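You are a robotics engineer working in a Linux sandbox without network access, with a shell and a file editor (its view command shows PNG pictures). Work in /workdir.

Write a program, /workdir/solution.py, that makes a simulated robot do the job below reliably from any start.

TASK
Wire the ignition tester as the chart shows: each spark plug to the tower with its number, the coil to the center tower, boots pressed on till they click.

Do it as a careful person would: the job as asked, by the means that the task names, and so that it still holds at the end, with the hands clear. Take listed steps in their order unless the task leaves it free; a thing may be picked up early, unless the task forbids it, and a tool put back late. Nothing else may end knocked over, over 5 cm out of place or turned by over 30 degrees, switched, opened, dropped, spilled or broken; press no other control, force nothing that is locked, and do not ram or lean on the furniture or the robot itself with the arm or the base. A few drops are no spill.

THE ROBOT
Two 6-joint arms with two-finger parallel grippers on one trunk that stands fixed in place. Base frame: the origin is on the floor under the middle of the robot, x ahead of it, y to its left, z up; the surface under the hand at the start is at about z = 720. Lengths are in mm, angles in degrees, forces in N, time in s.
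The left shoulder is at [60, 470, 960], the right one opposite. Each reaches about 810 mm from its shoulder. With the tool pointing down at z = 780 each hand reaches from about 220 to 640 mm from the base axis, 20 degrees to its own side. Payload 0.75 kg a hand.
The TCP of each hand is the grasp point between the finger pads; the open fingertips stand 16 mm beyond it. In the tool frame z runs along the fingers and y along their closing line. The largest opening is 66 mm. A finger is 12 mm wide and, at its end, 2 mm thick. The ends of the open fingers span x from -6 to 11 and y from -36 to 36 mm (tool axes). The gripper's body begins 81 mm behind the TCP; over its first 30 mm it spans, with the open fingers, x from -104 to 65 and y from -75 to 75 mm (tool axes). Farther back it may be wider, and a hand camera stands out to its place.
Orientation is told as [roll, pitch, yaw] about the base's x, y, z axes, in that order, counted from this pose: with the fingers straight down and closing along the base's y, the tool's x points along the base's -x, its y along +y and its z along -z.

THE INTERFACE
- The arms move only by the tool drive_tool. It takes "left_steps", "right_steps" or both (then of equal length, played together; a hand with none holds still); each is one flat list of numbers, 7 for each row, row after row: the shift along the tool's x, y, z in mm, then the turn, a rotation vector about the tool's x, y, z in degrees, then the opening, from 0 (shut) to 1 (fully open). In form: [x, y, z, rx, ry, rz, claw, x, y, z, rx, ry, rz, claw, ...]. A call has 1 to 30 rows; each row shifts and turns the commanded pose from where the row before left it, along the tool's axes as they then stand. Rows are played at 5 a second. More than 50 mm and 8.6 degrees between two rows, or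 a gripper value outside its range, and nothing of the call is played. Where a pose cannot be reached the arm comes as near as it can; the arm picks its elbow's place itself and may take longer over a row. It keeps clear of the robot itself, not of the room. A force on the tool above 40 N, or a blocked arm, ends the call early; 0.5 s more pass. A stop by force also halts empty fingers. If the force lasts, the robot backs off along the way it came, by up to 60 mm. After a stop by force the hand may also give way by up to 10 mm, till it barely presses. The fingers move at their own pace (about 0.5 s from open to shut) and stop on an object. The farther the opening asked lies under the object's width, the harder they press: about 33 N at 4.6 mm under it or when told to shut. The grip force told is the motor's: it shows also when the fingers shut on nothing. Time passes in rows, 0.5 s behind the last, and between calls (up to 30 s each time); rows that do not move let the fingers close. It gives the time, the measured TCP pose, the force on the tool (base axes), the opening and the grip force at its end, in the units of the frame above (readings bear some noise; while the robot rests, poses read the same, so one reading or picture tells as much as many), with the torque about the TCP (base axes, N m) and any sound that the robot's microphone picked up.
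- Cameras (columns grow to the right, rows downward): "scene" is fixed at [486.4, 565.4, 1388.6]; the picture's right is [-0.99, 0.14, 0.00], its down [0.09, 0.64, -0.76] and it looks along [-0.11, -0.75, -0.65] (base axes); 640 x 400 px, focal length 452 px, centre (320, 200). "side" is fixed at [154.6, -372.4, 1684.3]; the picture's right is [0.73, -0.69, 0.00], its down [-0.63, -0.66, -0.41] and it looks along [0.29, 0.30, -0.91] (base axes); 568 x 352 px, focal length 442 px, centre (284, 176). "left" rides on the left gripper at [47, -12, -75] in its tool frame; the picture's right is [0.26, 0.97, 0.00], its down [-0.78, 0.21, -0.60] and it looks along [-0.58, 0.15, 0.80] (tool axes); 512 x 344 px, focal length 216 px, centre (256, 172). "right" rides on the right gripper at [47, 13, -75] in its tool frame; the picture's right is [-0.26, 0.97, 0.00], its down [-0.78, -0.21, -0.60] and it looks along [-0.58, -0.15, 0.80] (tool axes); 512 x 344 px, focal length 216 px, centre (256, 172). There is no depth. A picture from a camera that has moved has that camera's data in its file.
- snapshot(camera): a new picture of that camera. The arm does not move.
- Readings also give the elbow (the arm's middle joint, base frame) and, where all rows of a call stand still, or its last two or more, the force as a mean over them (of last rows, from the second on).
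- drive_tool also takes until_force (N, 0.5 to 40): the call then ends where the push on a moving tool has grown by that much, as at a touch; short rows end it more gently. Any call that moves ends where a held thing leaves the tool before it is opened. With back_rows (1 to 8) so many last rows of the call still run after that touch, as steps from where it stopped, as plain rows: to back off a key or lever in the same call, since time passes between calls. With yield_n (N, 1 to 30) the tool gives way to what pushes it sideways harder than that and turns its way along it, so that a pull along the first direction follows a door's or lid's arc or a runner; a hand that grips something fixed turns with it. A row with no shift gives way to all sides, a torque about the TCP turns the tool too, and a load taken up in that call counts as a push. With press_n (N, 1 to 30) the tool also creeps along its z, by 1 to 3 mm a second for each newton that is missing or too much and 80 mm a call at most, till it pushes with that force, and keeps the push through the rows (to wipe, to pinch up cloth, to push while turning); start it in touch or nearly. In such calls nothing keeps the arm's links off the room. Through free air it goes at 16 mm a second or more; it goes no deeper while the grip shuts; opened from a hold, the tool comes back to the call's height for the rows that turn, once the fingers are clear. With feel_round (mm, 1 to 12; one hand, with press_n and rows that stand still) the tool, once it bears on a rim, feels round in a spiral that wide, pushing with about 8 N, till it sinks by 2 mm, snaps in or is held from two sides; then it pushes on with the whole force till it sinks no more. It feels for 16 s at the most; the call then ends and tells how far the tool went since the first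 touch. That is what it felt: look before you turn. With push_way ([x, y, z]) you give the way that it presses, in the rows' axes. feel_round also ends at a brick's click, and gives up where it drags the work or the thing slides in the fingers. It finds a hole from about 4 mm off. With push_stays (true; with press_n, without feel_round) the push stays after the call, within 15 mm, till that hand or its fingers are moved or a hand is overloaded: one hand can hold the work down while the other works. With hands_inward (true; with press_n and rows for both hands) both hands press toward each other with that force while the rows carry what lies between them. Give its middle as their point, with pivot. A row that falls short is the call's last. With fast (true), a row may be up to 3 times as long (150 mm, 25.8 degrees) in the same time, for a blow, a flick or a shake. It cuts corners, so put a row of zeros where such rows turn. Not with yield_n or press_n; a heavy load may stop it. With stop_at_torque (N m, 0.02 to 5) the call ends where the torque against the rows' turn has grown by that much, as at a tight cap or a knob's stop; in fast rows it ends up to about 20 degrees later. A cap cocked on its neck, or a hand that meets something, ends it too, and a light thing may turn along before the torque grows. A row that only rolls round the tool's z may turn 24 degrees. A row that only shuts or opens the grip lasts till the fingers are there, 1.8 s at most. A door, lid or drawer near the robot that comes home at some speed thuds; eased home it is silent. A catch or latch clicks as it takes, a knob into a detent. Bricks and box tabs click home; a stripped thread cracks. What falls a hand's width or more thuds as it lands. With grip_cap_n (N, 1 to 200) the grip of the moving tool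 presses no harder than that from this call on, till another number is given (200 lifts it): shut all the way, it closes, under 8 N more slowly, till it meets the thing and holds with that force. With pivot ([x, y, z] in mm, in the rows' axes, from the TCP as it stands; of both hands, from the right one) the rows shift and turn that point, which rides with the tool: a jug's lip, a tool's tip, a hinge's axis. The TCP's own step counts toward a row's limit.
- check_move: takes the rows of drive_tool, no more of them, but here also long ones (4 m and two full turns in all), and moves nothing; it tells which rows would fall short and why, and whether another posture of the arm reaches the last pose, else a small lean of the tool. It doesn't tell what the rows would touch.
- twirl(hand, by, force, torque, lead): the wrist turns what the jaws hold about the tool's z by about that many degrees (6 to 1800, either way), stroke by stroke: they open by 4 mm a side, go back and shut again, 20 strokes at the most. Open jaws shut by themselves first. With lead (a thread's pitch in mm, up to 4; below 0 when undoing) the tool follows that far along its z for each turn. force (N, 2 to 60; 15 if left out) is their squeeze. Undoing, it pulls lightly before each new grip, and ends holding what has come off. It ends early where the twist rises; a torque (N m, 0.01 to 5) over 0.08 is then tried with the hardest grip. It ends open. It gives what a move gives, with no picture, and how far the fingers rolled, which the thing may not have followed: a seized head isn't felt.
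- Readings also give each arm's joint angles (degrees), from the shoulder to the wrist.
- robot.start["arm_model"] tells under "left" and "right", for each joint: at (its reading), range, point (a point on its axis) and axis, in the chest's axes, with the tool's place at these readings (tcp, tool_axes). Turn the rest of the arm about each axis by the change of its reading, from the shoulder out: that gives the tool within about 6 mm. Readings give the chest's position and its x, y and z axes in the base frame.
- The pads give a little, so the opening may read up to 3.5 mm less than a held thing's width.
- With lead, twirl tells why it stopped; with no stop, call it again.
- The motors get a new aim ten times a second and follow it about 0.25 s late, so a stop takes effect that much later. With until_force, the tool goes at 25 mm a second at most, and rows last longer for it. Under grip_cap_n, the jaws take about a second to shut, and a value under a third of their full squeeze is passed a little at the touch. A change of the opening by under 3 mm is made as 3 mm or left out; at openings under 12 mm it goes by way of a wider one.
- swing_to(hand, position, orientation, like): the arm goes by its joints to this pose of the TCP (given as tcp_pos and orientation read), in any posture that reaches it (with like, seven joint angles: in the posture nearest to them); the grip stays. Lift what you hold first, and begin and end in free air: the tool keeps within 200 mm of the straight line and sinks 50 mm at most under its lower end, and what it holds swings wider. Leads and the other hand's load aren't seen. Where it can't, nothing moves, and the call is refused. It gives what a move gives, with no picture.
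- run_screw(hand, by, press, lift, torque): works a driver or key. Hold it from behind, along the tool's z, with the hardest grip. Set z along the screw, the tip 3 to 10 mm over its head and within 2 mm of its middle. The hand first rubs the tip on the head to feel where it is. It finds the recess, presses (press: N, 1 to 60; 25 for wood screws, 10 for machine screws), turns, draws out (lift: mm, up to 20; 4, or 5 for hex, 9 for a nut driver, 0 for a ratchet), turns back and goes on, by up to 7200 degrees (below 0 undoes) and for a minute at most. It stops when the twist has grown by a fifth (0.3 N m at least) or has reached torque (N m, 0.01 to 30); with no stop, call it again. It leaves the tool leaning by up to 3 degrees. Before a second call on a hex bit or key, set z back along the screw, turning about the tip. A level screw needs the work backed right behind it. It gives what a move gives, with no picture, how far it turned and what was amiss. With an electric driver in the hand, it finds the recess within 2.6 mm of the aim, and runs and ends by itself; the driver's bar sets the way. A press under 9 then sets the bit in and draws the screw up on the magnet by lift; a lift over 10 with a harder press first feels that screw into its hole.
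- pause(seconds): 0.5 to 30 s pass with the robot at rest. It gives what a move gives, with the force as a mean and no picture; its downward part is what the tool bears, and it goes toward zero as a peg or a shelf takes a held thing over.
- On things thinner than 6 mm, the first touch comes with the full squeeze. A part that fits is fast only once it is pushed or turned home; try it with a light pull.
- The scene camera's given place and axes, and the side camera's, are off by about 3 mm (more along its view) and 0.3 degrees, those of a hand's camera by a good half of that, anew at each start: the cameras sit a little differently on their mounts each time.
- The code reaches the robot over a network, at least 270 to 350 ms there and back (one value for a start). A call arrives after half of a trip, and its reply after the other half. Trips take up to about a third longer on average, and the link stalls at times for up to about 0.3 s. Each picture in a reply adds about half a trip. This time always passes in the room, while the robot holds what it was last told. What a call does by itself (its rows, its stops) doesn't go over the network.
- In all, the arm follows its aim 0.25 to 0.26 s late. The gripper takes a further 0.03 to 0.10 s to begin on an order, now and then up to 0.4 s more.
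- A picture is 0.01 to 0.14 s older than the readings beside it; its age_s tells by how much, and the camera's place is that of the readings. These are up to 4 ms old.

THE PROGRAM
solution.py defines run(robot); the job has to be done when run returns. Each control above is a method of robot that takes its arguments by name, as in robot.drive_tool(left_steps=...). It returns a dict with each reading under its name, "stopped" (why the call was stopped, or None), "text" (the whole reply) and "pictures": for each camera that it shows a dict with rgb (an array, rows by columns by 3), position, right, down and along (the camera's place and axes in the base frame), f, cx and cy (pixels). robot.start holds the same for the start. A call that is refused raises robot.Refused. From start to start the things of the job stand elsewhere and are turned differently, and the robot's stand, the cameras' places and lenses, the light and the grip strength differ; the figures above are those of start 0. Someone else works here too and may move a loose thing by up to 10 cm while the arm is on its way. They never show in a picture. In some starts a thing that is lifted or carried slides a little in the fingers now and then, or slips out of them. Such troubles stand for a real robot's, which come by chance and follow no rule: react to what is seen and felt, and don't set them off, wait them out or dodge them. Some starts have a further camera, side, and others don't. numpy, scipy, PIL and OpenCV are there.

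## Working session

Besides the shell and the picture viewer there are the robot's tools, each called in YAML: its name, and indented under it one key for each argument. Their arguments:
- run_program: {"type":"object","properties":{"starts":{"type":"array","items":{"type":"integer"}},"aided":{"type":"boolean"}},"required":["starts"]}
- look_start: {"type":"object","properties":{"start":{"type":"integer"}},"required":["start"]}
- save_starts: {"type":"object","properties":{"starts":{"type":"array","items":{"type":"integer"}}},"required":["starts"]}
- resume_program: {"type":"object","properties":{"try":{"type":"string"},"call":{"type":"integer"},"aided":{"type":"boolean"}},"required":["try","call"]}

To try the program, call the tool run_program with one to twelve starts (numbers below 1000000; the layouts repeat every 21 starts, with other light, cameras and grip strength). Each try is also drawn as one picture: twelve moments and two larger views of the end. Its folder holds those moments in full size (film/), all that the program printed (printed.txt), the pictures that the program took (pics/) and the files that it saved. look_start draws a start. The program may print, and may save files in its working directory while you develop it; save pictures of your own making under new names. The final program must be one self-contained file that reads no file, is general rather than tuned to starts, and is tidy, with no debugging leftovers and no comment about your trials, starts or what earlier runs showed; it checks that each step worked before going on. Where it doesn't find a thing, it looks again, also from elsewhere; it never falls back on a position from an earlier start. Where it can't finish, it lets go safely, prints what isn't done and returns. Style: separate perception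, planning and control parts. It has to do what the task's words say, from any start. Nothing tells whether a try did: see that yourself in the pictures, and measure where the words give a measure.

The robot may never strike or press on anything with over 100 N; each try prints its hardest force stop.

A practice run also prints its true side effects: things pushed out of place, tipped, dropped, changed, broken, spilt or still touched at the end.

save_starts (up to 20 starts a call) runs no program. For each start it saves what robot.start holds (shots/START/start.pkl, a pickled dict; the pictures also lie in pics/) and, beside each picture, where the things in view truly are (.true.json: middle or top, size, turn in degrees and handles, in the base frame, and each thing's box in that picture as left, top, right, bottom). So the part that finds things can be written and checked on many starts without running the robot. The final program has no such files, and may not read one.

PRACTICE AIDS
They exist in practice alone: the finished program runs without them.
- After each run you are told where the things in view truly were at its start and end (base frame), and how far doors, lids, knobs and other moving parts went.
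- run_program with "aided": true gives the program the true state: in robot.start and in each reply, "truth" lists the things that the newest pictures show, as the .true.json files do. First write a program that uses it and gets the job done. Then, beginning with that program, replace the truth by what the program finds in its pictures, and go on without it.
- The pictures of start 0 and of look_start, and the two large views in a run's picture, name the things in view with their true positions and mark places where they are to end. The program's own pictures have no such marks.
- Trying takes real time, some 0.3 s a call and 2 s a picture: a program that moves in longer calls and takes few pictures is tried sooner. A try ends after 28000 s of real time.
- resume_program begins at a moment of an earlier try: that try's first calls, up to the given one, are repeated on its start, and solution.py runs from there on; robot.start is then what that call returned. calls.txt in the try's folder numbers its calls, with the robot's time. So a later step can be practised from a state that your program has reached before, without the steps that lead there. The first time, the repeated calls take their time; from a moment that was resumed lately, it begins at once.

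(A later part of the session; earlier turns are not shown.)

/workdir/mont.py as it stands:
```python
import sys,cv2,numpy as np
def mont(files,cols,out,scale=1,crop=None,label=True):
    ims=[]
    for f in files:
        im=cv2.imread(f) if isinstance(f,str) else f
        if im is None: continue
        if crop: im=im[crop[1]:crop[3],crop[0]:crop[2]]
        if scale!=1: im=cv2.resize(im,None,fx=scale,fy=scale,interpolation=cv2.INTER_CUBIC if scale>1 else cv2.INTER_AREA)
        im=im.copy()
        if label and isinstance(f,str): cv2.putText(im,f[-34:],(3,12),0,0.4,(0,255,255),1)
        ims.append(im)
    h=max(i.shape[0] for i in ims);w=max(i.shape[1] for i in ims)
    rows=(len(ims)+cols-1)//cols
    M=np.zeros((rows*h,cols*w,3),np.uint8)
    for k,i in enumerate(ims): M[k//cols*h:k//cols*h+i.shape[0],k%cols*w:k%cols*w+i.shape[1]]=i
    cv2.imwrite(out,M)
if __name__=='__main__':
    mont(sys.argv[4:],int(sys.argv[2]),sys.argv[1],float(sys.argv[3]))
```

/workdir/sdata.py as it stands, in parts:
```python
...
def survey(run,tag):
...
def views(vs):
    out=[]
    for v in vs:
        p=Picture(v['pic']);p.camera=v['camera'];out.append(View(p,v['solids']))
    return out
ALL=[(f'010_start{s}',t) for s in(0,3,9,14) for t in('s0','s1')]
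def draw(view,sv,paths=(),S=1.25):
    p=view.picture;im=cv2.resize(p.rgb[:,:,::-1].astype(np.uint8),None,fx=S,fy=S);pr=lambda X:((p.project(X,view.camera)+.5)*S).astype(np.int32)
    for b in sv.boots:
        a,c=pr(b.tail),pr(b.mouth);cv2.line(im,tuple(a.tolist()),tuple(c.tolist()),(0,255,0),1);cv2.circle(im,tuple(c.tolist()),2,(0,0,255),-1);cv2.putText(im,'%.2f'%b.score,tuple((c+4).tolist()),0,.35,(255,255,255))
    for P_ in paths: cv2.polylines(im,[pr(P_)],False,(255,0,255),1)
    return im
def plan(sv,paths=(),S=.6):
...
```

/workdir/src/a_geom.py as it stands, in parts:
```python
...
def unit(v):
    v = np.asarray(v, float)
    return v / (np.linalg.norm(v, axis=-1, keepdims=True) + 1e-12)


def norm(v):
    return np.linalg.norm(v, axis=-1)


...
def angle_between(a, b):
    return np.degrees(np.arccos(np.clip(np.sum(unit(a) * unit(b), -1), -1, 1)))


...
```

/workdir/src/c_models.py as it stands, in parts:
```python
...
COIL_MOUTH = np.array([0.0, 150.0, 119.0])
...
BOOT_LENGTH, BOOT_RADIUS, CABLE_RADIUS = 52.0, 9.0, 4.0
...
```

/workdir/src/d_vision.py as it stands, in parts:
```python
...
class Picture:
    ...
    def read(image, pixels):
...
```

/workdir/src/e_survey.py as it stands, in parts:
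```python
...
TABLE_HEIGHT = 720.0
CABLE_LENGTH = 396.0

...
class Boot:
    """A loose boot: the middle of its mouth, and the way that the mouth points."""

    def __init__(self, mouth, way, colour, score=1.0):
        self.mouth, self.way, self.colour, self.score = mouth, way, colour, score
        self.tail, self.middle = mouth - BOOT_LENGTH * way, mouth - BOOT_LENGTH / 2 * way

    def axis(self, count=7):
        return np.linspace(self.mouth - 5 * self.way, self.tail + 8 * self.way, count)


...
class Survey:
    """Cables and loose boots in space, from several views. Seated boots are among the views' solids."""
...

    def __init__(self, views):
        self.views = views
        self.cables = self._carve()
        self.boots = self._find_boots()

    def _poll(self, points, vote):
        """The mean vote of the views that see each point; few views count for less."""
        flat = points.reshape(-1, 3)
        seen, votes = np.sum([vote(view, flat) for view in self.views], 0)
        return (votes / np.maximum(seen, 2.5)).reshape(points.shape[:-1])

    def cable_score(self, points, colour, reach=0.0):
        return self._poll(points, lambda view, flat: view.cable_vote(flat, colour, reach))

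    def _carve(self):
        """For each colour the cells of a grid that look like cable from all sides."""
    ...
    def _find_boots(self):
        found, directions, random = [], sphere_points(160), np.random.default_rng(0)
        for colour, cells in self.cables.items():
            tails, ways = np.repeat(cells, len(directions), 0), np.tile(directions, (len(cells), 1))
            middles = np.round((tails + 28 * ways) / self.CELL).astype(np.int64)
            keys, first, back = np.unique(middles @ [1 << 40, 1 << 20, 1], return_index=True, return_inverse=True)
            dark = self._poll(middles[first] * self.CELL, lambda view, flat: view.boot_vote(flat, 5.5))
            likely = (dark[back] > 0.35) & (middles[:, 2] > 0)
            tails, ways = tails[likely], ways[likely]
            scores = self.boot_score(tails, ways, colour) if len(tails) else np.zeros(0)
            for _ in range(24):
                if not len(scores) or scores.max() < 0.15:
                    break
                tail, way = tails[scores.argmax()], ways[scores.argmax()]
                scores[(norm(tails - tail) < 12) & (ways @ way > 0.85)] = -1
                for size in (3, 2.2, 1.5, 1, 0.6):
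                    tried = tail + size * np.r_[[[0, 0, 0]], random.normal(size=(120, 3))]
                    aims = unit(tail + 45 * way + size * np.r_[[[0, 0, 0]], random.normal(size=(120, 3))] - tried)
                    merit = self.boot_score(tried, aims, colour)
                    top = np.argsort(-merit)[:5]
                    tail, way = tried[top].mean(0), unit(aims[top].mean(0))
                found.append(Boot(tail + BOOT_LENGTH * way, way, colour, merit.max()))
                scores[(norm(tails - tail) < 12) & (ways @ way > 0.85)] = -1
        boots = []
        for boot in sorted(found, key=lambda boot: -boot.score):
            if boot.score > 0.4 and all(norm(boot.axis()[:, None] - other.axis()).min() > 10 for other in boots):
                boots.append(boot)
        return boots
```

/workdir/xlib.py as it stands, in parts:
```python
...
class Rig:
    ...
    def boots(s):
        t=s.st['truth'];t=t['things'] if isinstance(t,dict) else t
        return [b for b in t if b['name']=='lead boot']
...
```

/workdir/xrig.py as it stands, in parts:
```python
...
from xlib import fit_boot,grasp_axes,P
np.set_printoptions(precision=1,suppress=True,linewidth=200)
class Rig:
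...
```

View /workdir/v/m.png

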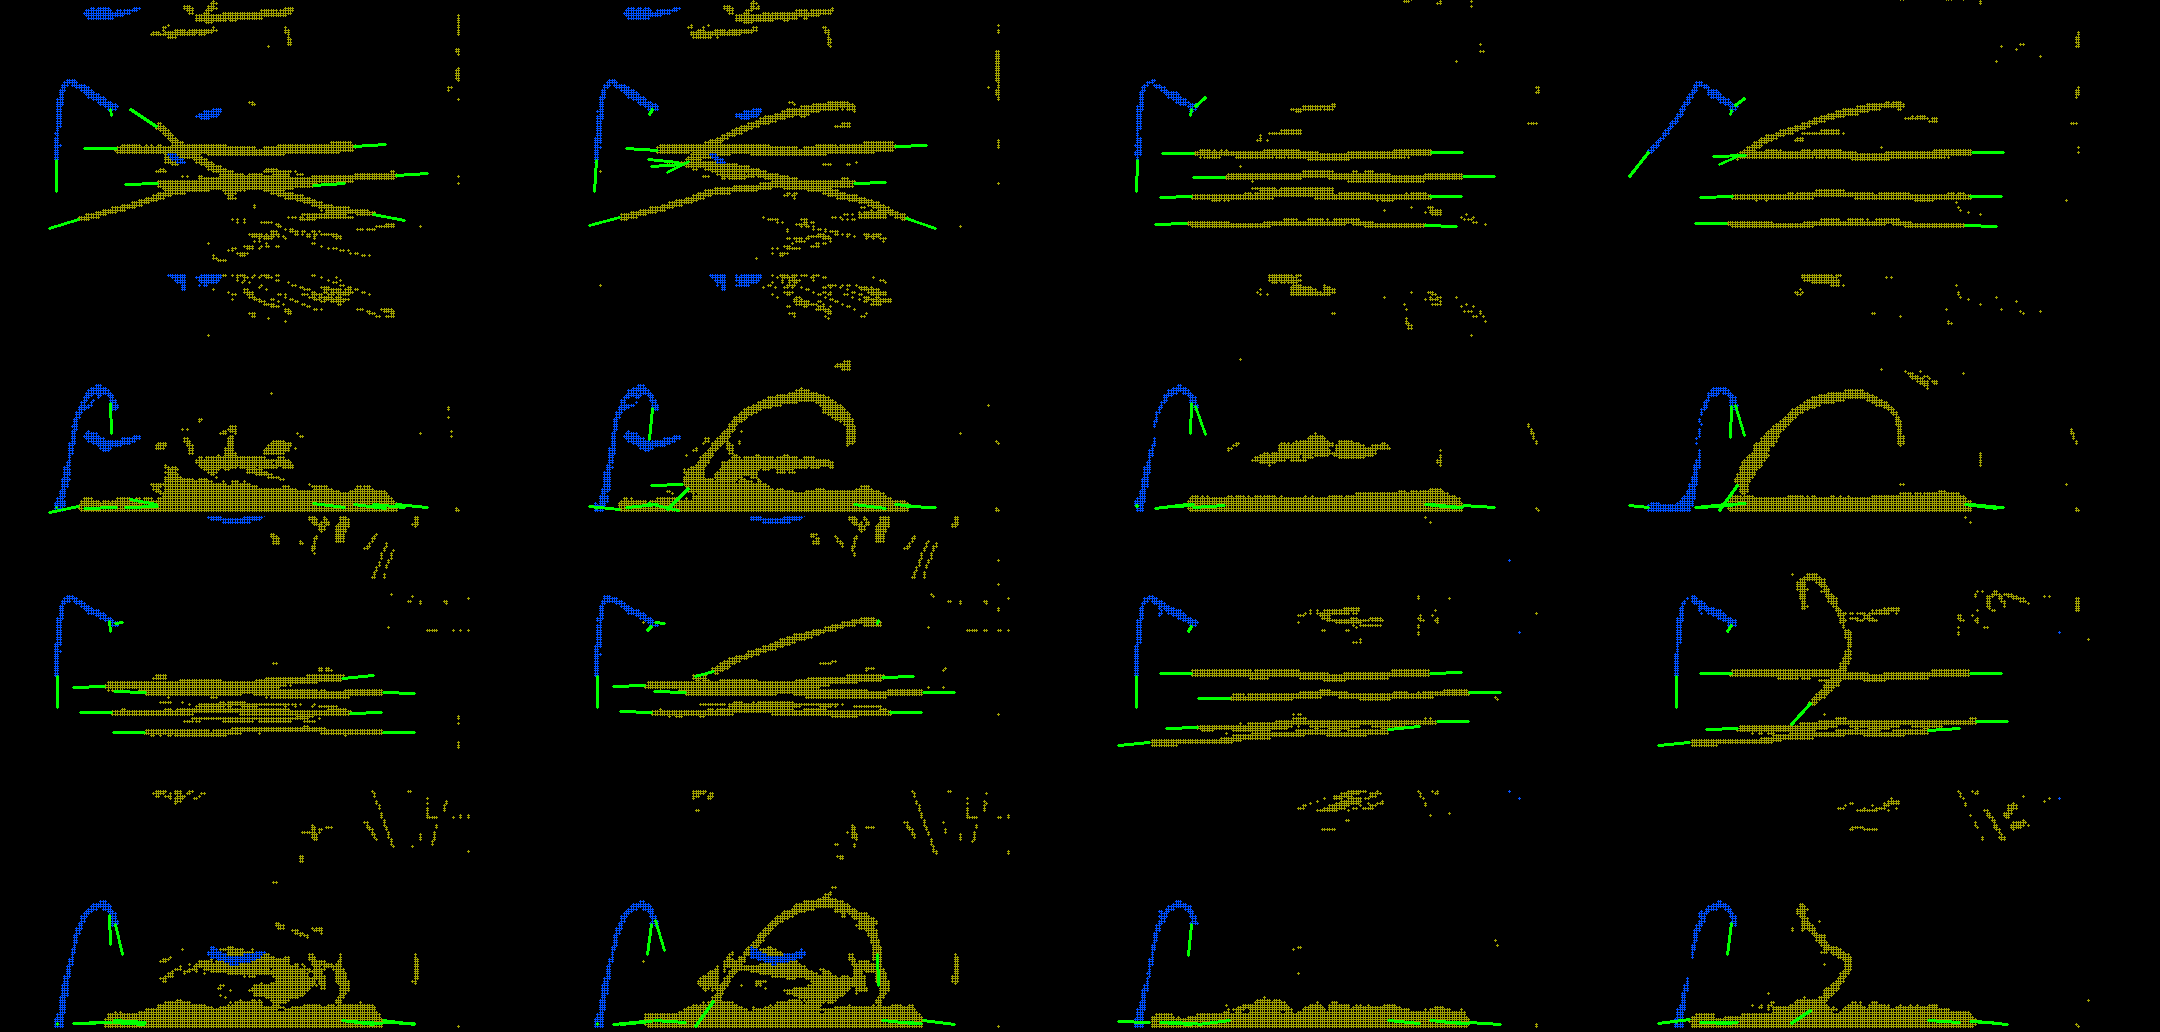

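```bash
cd /workdir; export OMP_NUM_THREADS=1 OPENBLAS_NUM_THREADS=1; python - <<'E'
p='/workdir/src/e_survey.py';s=open(p).read()
s=s.replace("CABLE_LENGTH = 396.0","CABLE_LENGTH = 400.0")
s=s.replace('''    """A loose boot: the middle of its mouth, and the way that the mouth points."""

    def __init__(self, mouth, way, colour, score=1.0):
        self.mouth, self.way, self.colour, self.score = mouth, way, colour, score
        self.tail, self.middle = mouth - BOOT_LENGTH * way, mouth - BOOT_LENGTH / 2 * way
''','''    """A boot: the middle of its mouth, the way that the mouth points, and its post if it is seated.

    A survey adds its cable's path, the boot at the other end, and how sure that pairing is.
    """

    def __init__(self, mouth, way, colour, score=1.0, post=None):
        self.mouth, self.way, self.colour, self.score, self.post = mouth, way, colour, score, post
        self.tail, self.middle = mouth - BOOT_LENGTH * way, mouth - BOOT_LENGTH / 2 * way
        self.path, self.mate, self.margin, self.support = np.zeros((0, 3)), None, 0.0, 0.0
''')
s=s.replace('''    def __init__(self, views):
        self.views = views
        self.cables = self._carve()
        self.boots = self._find_boots()
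''','''    STRIDE = 8.0
    TURNS = np.array([[0, 0]] + [[size * np.cos(a), size * np.sin(a)] for k, size in enumerate((0.1, 0.22, 0.42))
                                 for a in (np.arange(6) + k / 2) * np.pi / 3])

    def __init__(self, views, seated):
        self.views, self.seated = views, seated
        self.cables = self._carve()
        self.boots = self._find_boots()
        traced = []
        for boot in seated + self.boots:
            twin = next((other for other in traced if other.mate is boot and other.margin > 6), None)
            if twin is None:
                self._trace(boot, [other for other in seated + self.boots
                                   if other is not boot and other.colour == boot.colour])
            else:
                boot.path, boot.mate, boot.margin, boot.support = twin.path[::-1], twin, twin.margin, twin.support
            traced.append(boot)
''')
s=s.replace('''            if boot.score > 0.4 and all(norm(boot.axis()[:, None] - other.axis()).min() > 10 for other in boots):
                boots.append(boot)
        return boots
''','''            apart = lambda other: norm(boot.axis()[:, None] - other.axis()).min()
            if boot.score > 0.55 and all(apart(o) > 10 for o in boots) and all(apart(o) > 18 for o in self.seated):
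                boots.append(boot)
        return boots

    def _trace(self, boot, ends):
        """Follow a boot's cable by a beam search over smooth paths of the cable's length."""
        paths, ways, scores = boot.tail[None, None], -boot.way[None], np.zeros(1)
        steps = int(CABLE_LENGTH / self.STRIDE)
        best = [(-np.inf, None)] * len(ends)
        for step in range(1, steps + 5):
            first = unit(np.cross(ways, np.where(np.abs(ways[:, 2:]) < 0.9, EZ, EX)))
            turned = unit(ways[:, None] + self.TURNS @ np.stack([first, np.cross(ways, first)], 1))
            points = paths[:, -1:] + self.STRIDE * turned
            gains = self.cable_score(points, boot.colour) - 5 * np.sum(self.TURNS ** 2, 1)
            totals = (scores[:, None] + gains - 0.3 * np.maximum(3 - points[..., 2], 0)).ravel()
            points, turned = points.reshape(-1, 3), turned.reshape(-1, 3)
            kept = self._varied(points, turned, totals)
            paths = np.concatenate([paths[kept // len(self.TURNS)], points[kept, None]], 1)
            ways, scores = turned[kept], totals[kept]
            if step == steps:
                open_end = scores[0] - 12, paths[0]
            for k, end in enumerate(ends if step >= steps - 4 else ()):
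                merit = (scores + 0.8 * (steps - step) - ((step - steps) / 2) ** 2
                         - (norm(paths[:, -1] - end.tail) / 6) ** 2 - (angle_between(ways, end.way) / 25) ** 2)
                if merit.max() > best[k][0]:
                    best[k] = merit.max(), paths[merit.argmax()]
        ranked = sorted(zip(best + [open_end], ends + [None]), key=lambda entry: -entry[0][0])
        (merit, boot.path), boot.mate = ranked[0]
        boot.margin = merit - ranked[1][0][0] if ends else 0.0
        boot.support = self.cable_score(boot.path, boot.colour).mean()

    @staticmethod
    def _varied(points, ways, scores, width=260):
        """The best paths, with few of them in any one place so that rivals stay in the race."""
        order = np.argsort(-scores)
        cell = lambda values: np.floor(values).astype(np.int64) @ (1021 ** np.arange(values.shape[1]))
        order = order[np.sort(np.unique(cell(np.c_[points[order] / 3, ways[order] / 0.2]), return_index=True)[1])]
        places = cell(points[order] / 9)
        grouped = np.argsort(places, kind="stable")
        rank = np.arange(len(order)) - np.searchsorted(places[grouped], places[grouped])
        return order[np.sort(grouped[rank < 14])][:width]
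''')
open(p,'w').write(s)
E
cat > t19.py <<'E'
from sdata import *
import time
sel=[int(x) for x in sys.argv[1].split(',')];ims=[];im2=[]
for run,tag in ALL:
    vs,truth,seated=survey(run,tag);t=time.time();V=views([vs[i] for i in sel]);t1=time.time()
    sv=Survey(V,[Boot(COIL_MOUTH,-EZ,'blue',post='coil')]+[Boot(t-[0,0,23],-EZ,'yellow',post='x') for t in seated]);t2=time.time()
    loose=[c for c,tl in truth if c[2]<80];M=np.array([b.middle for b in sv.boots]);A=sv.seated+sv.boots
    print(run,tag,'%.1f %.1f'%(t1-t,t2-t1),'err',' '.join('%.0f/%.2f'%(norm(M-c).min(),sv.boots[norm(M-c).argmin()].score) for c in loose),'false',[(b.middle.round().tolist(),round(float(b.score),2)) for b in sv.boots if norm(np.array(loose)-b.middle).min()>9])
    print('    ',' '.join('%d>%s m%.0f s%.2f n%d|'%(k,A.index(b.mate) if b.mate else '-',b.margin,b.support,len(b.path)-1) for k,b in enumerate(A)))
    sv.cables={k:v[:0] for k,v in sv.cables.items()}
    ims.append(plan(sv,[b.path for b in A]))
    if tag=='s1': im2+=[draw(V[i],sv,[b.path for b in A]) for i in(1,3)]
mont(ims,4,'v/m.png');mont(im2,2,'v/m2.png')
E
python t19.py 0,1,4,8,9,10,11
```

```text
010_start0 s0 0.3 2.6 err 6/0.86 3/0.94 4/0.85 4/0.97 3/0.95 3/0.95 2/0.97 3/1.00 1/0.97 false []
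     0>2 m13 s0.82 n48| 1>4 m11 s0.97 n50| 2>0 m13 s0.82 n48| 3>9 m12 s0.97 n50| 4>1 m11 s0.97 n50| 5>6 m4 s0.96 n50| 6>5 m2 s0.96 n50| 7>8 m4 s0.97 n50| 8>7 m1 s0.97 n50| 9>3 m12 s0.97 n50|
010_start0 s1 0.3 2.7 err 4/0.79 2/0.92 1/0.87 2/0.96 3/0.97 3/0.92 4/0.99 1/0.96 false [([-96.0, 128.0, 47.0], 0.6)]
     0>4 m14 s0.84 n48| 1>3 m3 s0.95 n51| 2>6 m10 s0.96 n50| 3>1 m11 s0.95 n51| 4>0 m14 s0.84 n48| 5>8 m11 s0.97 n50| 6>2 m10 s0.96 n50| 7>9 m1 s0.92 n49| 8>5 m11 s0.97 n50| 9>7 m12 s0.93 n49| 10>7 m0 s0.92 n49|
010_start3 s0 0.3 2.0 err 2/0.94 3/0.95 2/0.91 3/0.94 2/0.90 2/0.90 3/0.90 2/0.92 3/0.87 false []
     0>9 m13 s0.73 n48| 1>2 m12 s0.97 n50| 2>1 m12 s0.97 n50| 3>5 m12 s0.97 n50| 4>8 m12 s0.96 n50| 5>3 m12 s0.97 n50| 6>7 m12 s0.96 n50| 7>6 m12 s0.96 n50| 8>4 m12 s0.96 n50| 9>0 m13 s0.73 n48|
010_start3 s1 0.3 1.9 err 3/0.92 3/0.97 1/0.91 3/0.93 3/0.95 19/0.83 2/0.92 2/0.83 false [([-80.0, 157.0, 15.0], 0.83)]
     0>8 m13 s0.74 n48| 1>3 m11 s0.93 n50| 2>6 m12 s0.97 n50| 3>1 m11 s0.93 n50| 4>7 m12 s0.96 n50| 5>9 m11 s0.96 n48| 6>2 m12 s0.97 n50| 7>4 m12 s0.96 n50| 8>0 m13 s0.74 n48| 9>5 m11 s0.96 n48|
010_start9 s0 0.3 2.1 err 1/0.98 2/0.97 1/0.97 2/0.97 4/0.99 2/0.95 2/0.97 3/0.98 1/0.99 false []
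     0>1 m13 s0.87 n47| 1>0 m13 s0.87 n47| 2>9 m11 s0.98 n49| 3>8 m12 s0.96 n50| 4>5 m11 s0.97 n50| 5>4 m11 s0.97 n50| 6>7 m12 s0.97 n50| 7>6 m12 s0.97 n50| 8>3 m12 s0.96 n50| 9>2 m11 s0.98 n49|
010_start9 s1 0.3 2.1 err 4/0.96 1/0.97 2/0.96 4/0.99 3/0.96 1/0.95 3/0.98 1/0.99 false [([4.0, -224.0, 98.0], 0.77)]
     0>1 m13 s0.85 n48| 1>0 m13 s0.85 n48| 2>7 m11 s0.99 n49| 3>8 m12 s0.97 n50| 4>5 m12 s0.97 n50| 5>4 m12 s0.97 n50| 6>9 m11 s0.95 n51| 7>2 m11 s0.99 n49| 8>3 m12 s0.97 n50| 9>6 m11 s0.95 n51|
010_start14 s0 0.3 2.0 err 4/0.88 4/0.98 2/0.94 2/0.96 4/0.94 1/0.94 1/0.91 2/0.94 2/0.97 false []
     0>2 m14 s0.81 n48| 1>9 m12 s0.98 n50| 2>0 m14 s0.81 n48| 3>7 m12 s0.97 n50| 4>5 m12 s0.98 n50| 5>4 m12 s0.98 n50| 6>8 m12 s0.96 n50| 7>3 m12 s0.97 n50| 8>6 m12 s0.96 n50| 9>1 m12 s0.98 n50|
010_start14 s1 0.3 2.1 err 4/0.92 4/0.98 3/0.95 1/0.98 5/0.96 2/0.91 2/0.95 2/0.97 false []
     0>4 m14 s0.73 n48| 1>5 m11 s0.86 n50| 2>8 m11 s0.98 n50| 3>6 m12 s0.97 n50| 4>0 m14 s0.73 n48| 5>1 m11 s0.86 n50| 6>3 m12 s0.97 n50| 7>9 m12 s0.97 n50| 8>2 m11 s0.98 n50| 9>7 m12 s0.97 n50|
```

View /workdir/v/m2.png

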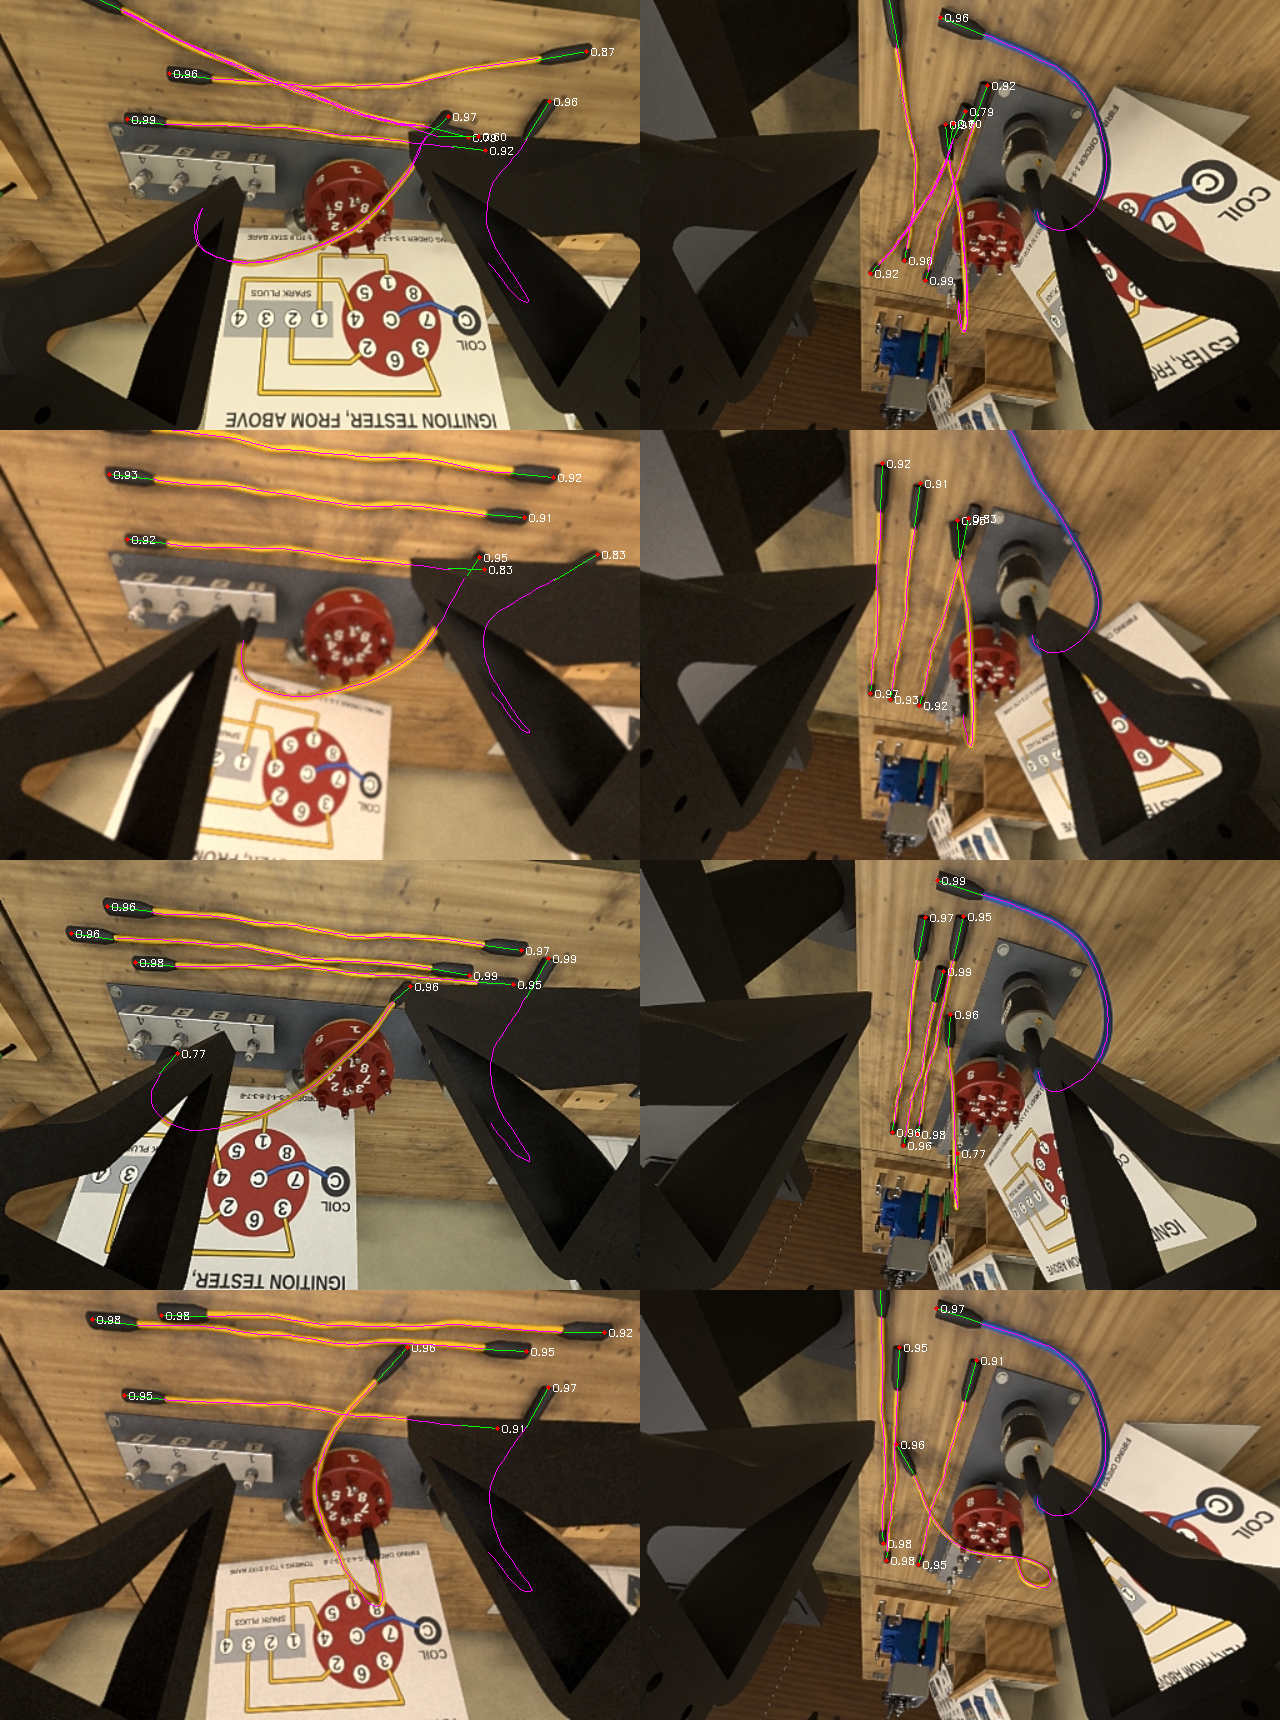

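```bash
cd /workdir; export OMP_NUM_THREADS=1 OPENBLAS_NUM_THREADS=1; python - <<'E'
p='/workdir/src/e_survey.py';s=open(p).read()
old=s[s.index("        traced = []\n"):s.index("    def _poll(")]
new='''        for colour in self.cables:
            self._pair([boot for boot in seated + self.boots if boot.colour == colour])

'''
s=s.replace(old,new)
old=s[s.index("    def _trace(self"):s.index("    @staticmethod\n    def _varied")]
new='''    def _pair(self, boots):
        """Join the boots two by two so that the cables between them are the likeliest as a whole."""
        traces = [self._trace(boot, boots) for boot in boots]
        merits = np.array([[merit for merit, _ in trace] for trace in traces]).reshape(len(boots), len(boots))
        alone = np.diag(merits)
        gains = np.maximum(merits, merits.T) - (alone[:, None] + alone) / 2
        np.fill_diagonal(gains, 0)

        def best(free, barred=None):
            if not free:
                return 0.0, []
            first, options = free[0], [best(free[1:], barred)]
            for other in free[1:]:
                if gains[first, other] > 0 and {first, other} != barred:
                    total, pairs = best([k for k in free[1:] if k != other], barred)
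                    options.append((total + gains[first, other], pairs + [(first, other)]))
            return max(options)

        total, pairs = best(list(range(len(boots))))
        for k, boot in enumerate(boots):
            boot.path, boot.mate = traces[k][k][1], None
        for a, b in pairs:
            a, b = (a, b) if merits[a, b] >= merits[b, a] else (b, a)
            boots[a].path, boots[b].path = traces[a][b][1], traces[a][b][1][::-1]
            boots[a].mate, boots[b].mate = boots[b], boots[a]
            boots[a].margin = boots[b].margin = total - best(list(range(len(boots))), {a, b})[0]
        for boot in boots:
            boot.support = self.cable_score(boot.path, boot.colour).mean()

    def _trace(self, boot, ends):
        """A beam search over smooth paths of a cable's length: the best one from this boot to each end.

        The entry for the boot itself is the best path that ends nowhere.
        """
        paths, ways, scores = boot.tail[None, None], -boot.way[None], np.zeros(1)
        steps = int(CABLE_LENGTH / self.STRIDE)
        best = [(-np.inf, None)] * len(ends)
        for step in range(1, steps + 5):
            first = unit(np.cross(ways, np.where(np.abs(ways[:, 2:]) < 0.9, EZ, EX)))
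            turned = unit(ways[:, None] + self.TURNS @ np.stack([first, np.cross(ways, first)], 1))
            points = paths[:, -1:] + self.STRIDE * turned
            gains = self.cable_score(points, boot.colour) - 5 * np.sum(self.TURNS ** 2, 1)
            totals = (scores[:, None] + gains - 0.3 * np.maximum(3 - points[..., 2], 0)).ravel()
            points, turned = points.reshape(-1, 3), turned.reshape(-1, 3)
            kept = self._varied(points, turned, totals)
            paths = np.concatenate([paths[kept // len(self.TURNS)], points[kept, None]], 1)
            ways, scores = turned[kept], totals[kept]
            for k, end in enumerate(ends if step >= steps - 4 else ()):
                merit = scores + 0.8 * (steps - step) - ((step - steps) / 2) ** 2
                if end is boot:
                    merit = merit - 12
                else:
                    merit = merit - (norm(paths[:, -1] - end.tail) / 6) ** 2 - (angle_between(ways, end.way) / 25) ** 2
                    merit -= 10 * (1 - min(boot.score, end.score))
                if merit.max() > best[k][0]:
                    best[k] = merit.max(), paths[merit.argmax()]
        return best

'''
s=s.replace(old,new).replace("width=260","width=200")
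open(p,'w').write(s)
E
python t19.py 0,1,4,8,9,10 | cut -c1-250
```

```text
010_start0 s0 0.2 2.5 err 6/0.83 3/0.95 2/0.94 4/0.97 2/0.96 3/0.95 4/0.97 3/1.00 2/0.99 false []
     0>2 m11 s0.83 n48| 1>3 m12 s0.97 n50| 2>0 m11 s0.83 n48| 3>1 m12 s0.97 n50| 4>8 m11 s0.98 n50| 5>7 m6 s0.95 n50| 6>9 m6 s0.96 n50| 7>5 m6 s0.95 n50| 8>4 m11 s0.98 n50| 9>6 m6 s0.96 n50|
010_start0 s1 0.2 2.2 err 32/0.99 2/0.90 0/0.89 2/0.97 3/0.99 4/0.92 4/0.99 1/0.97 false []
     0>5 m11 s0.85 n48| 1>3 m11 s0.95 n51| 2>6 m11 s0.96 n50| 3>1 m11 s0.95 n51| 4>8 m10 s0.96 n50| 5>0 m11 s0.85 n48| 6>2 m11 s0.96 n50| 7>- m0 s0.98 n50| 8>4 m10 s0.96 n50|
010_start3 s0 0.2 2.3 err 2/0.94 3/0.95 2/0.93 3/0.94 2/0.89 2/0.91 1/0.90 2/0.92 3/0.86 false []
     0>9 m10 s0.75 n48| 1>2 m11 s0.96 n50| 2>1 m11 s0.96 n50| 3>4 m10 s0.96 n50| 4>3 m10 s0.96 n50| 5>7 m10 s0.97 n49| 6>8 m10 s0.96 n50| 7>5 m10 s0.97 n49| 8>6 m10 s0.96 n50| 9>0 m10 s0.75 n48|
010_start3 s1 0.2 2.3 err 2/0.92 3/0.97 2/0.92 3/0.94 3/0.99 25/0.99 2/0.91 3/0.76 false [([35.0, 183.0, 26.0], 0.56)]
     0>8 m9 s0.81 n48| 1>2 m11 s0.94 n51| 2>1 m11 s0.94 n51| 3>6 m11 s0.97 n50| 4>5 m10 s0.98 n49| 5>4 m10 s0.98 n49| 6>3 m11 s0.97 n50| 7>- m0 s0.94 n49| 8>0 m9 s0.81 n48| 9>- m0 s0.42 n48|
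010_start9 s0 0.2 2.5 err 1/0.98 4/0.97 1/0.98 2/0.98 4/0.99 2/0.96 1/0.97 4/0.98 1/0.96 false []
     0>8 m11 s0.76 n47| 1>9 m11 s0.99 n49| 2>7 m11 s0.97 n50| 3>5 m11 s0.97 n50| 4>6 m11 s0.96 n50| 5>3 m11 s0.97 n50| 6>4 m11 s0.96 n50| 7>2 m11 s0.97 n50| 8>0 m11 s0.76 n47| 9>1 m11 s0.99 n49|
010_start9 s1 0.2 2.5 err 4/0.99 1/0.97 2/0.98 5/0.99 5/0.97 2/0.90 4/0.97 1/0.96 false [([4.0, -224.0, 98.0], 0.88)]
     0>7 m11 s0.78 n47| 1>9 m10 s0.93 n51| 2>6 m11 s0.96 n50| 3>5 m11 s0.97 n50| 4>8 m11 s0.98 n49| 5>3 m11 s0.97 n50| 6>2 m11 s0.96 n50| 7>0 m11 s0.78 n47| 8>4 m11 s0.98 n49| 9>1 m10 s0.93 n51|
010_start14 s0 0.2 2.3 err 3/0.80 4/0.99 4/0.95 2/0.96 4/0.95 1/0.95 4/0.90 1/0.94 2/0.98 false []
     0>2 m12 s0.78 n47| 1>9 m9 s0.98 n50| 2>0 m12 s0.78 n47| 3>4 m11 s0.98 n50| 4>3 m11 s0.98 n50| 5>6 m11 s0.98 n50| 6>5 m11 s0.98 n50| 7>8 m11 s0.97 n50| 8>7 m11 s0.97 n50| 9>1 m9 s0.98 n50|
010_start14 s1 0.2 2.4 err 1/0.76 3/0.99 4/0.95 1/0.98 4/0.95 2/0.90 2/0.94 2/0.97 false []
     0>4 m12 s0.68 n48| 1>6 m9 s0.85 n51| 2>9 m9 s0.97 n50| 3>5 m11 s0.97 n50| 4>0 m12 s0.68 n48| 5>3 m11 s0.97 n50| 6>1 m9 s0.85 n51| 7>8 m11 s0.97 n50| 8>7 m11 s0.97 n50| 9>2 m9 s0.97 n50|
```

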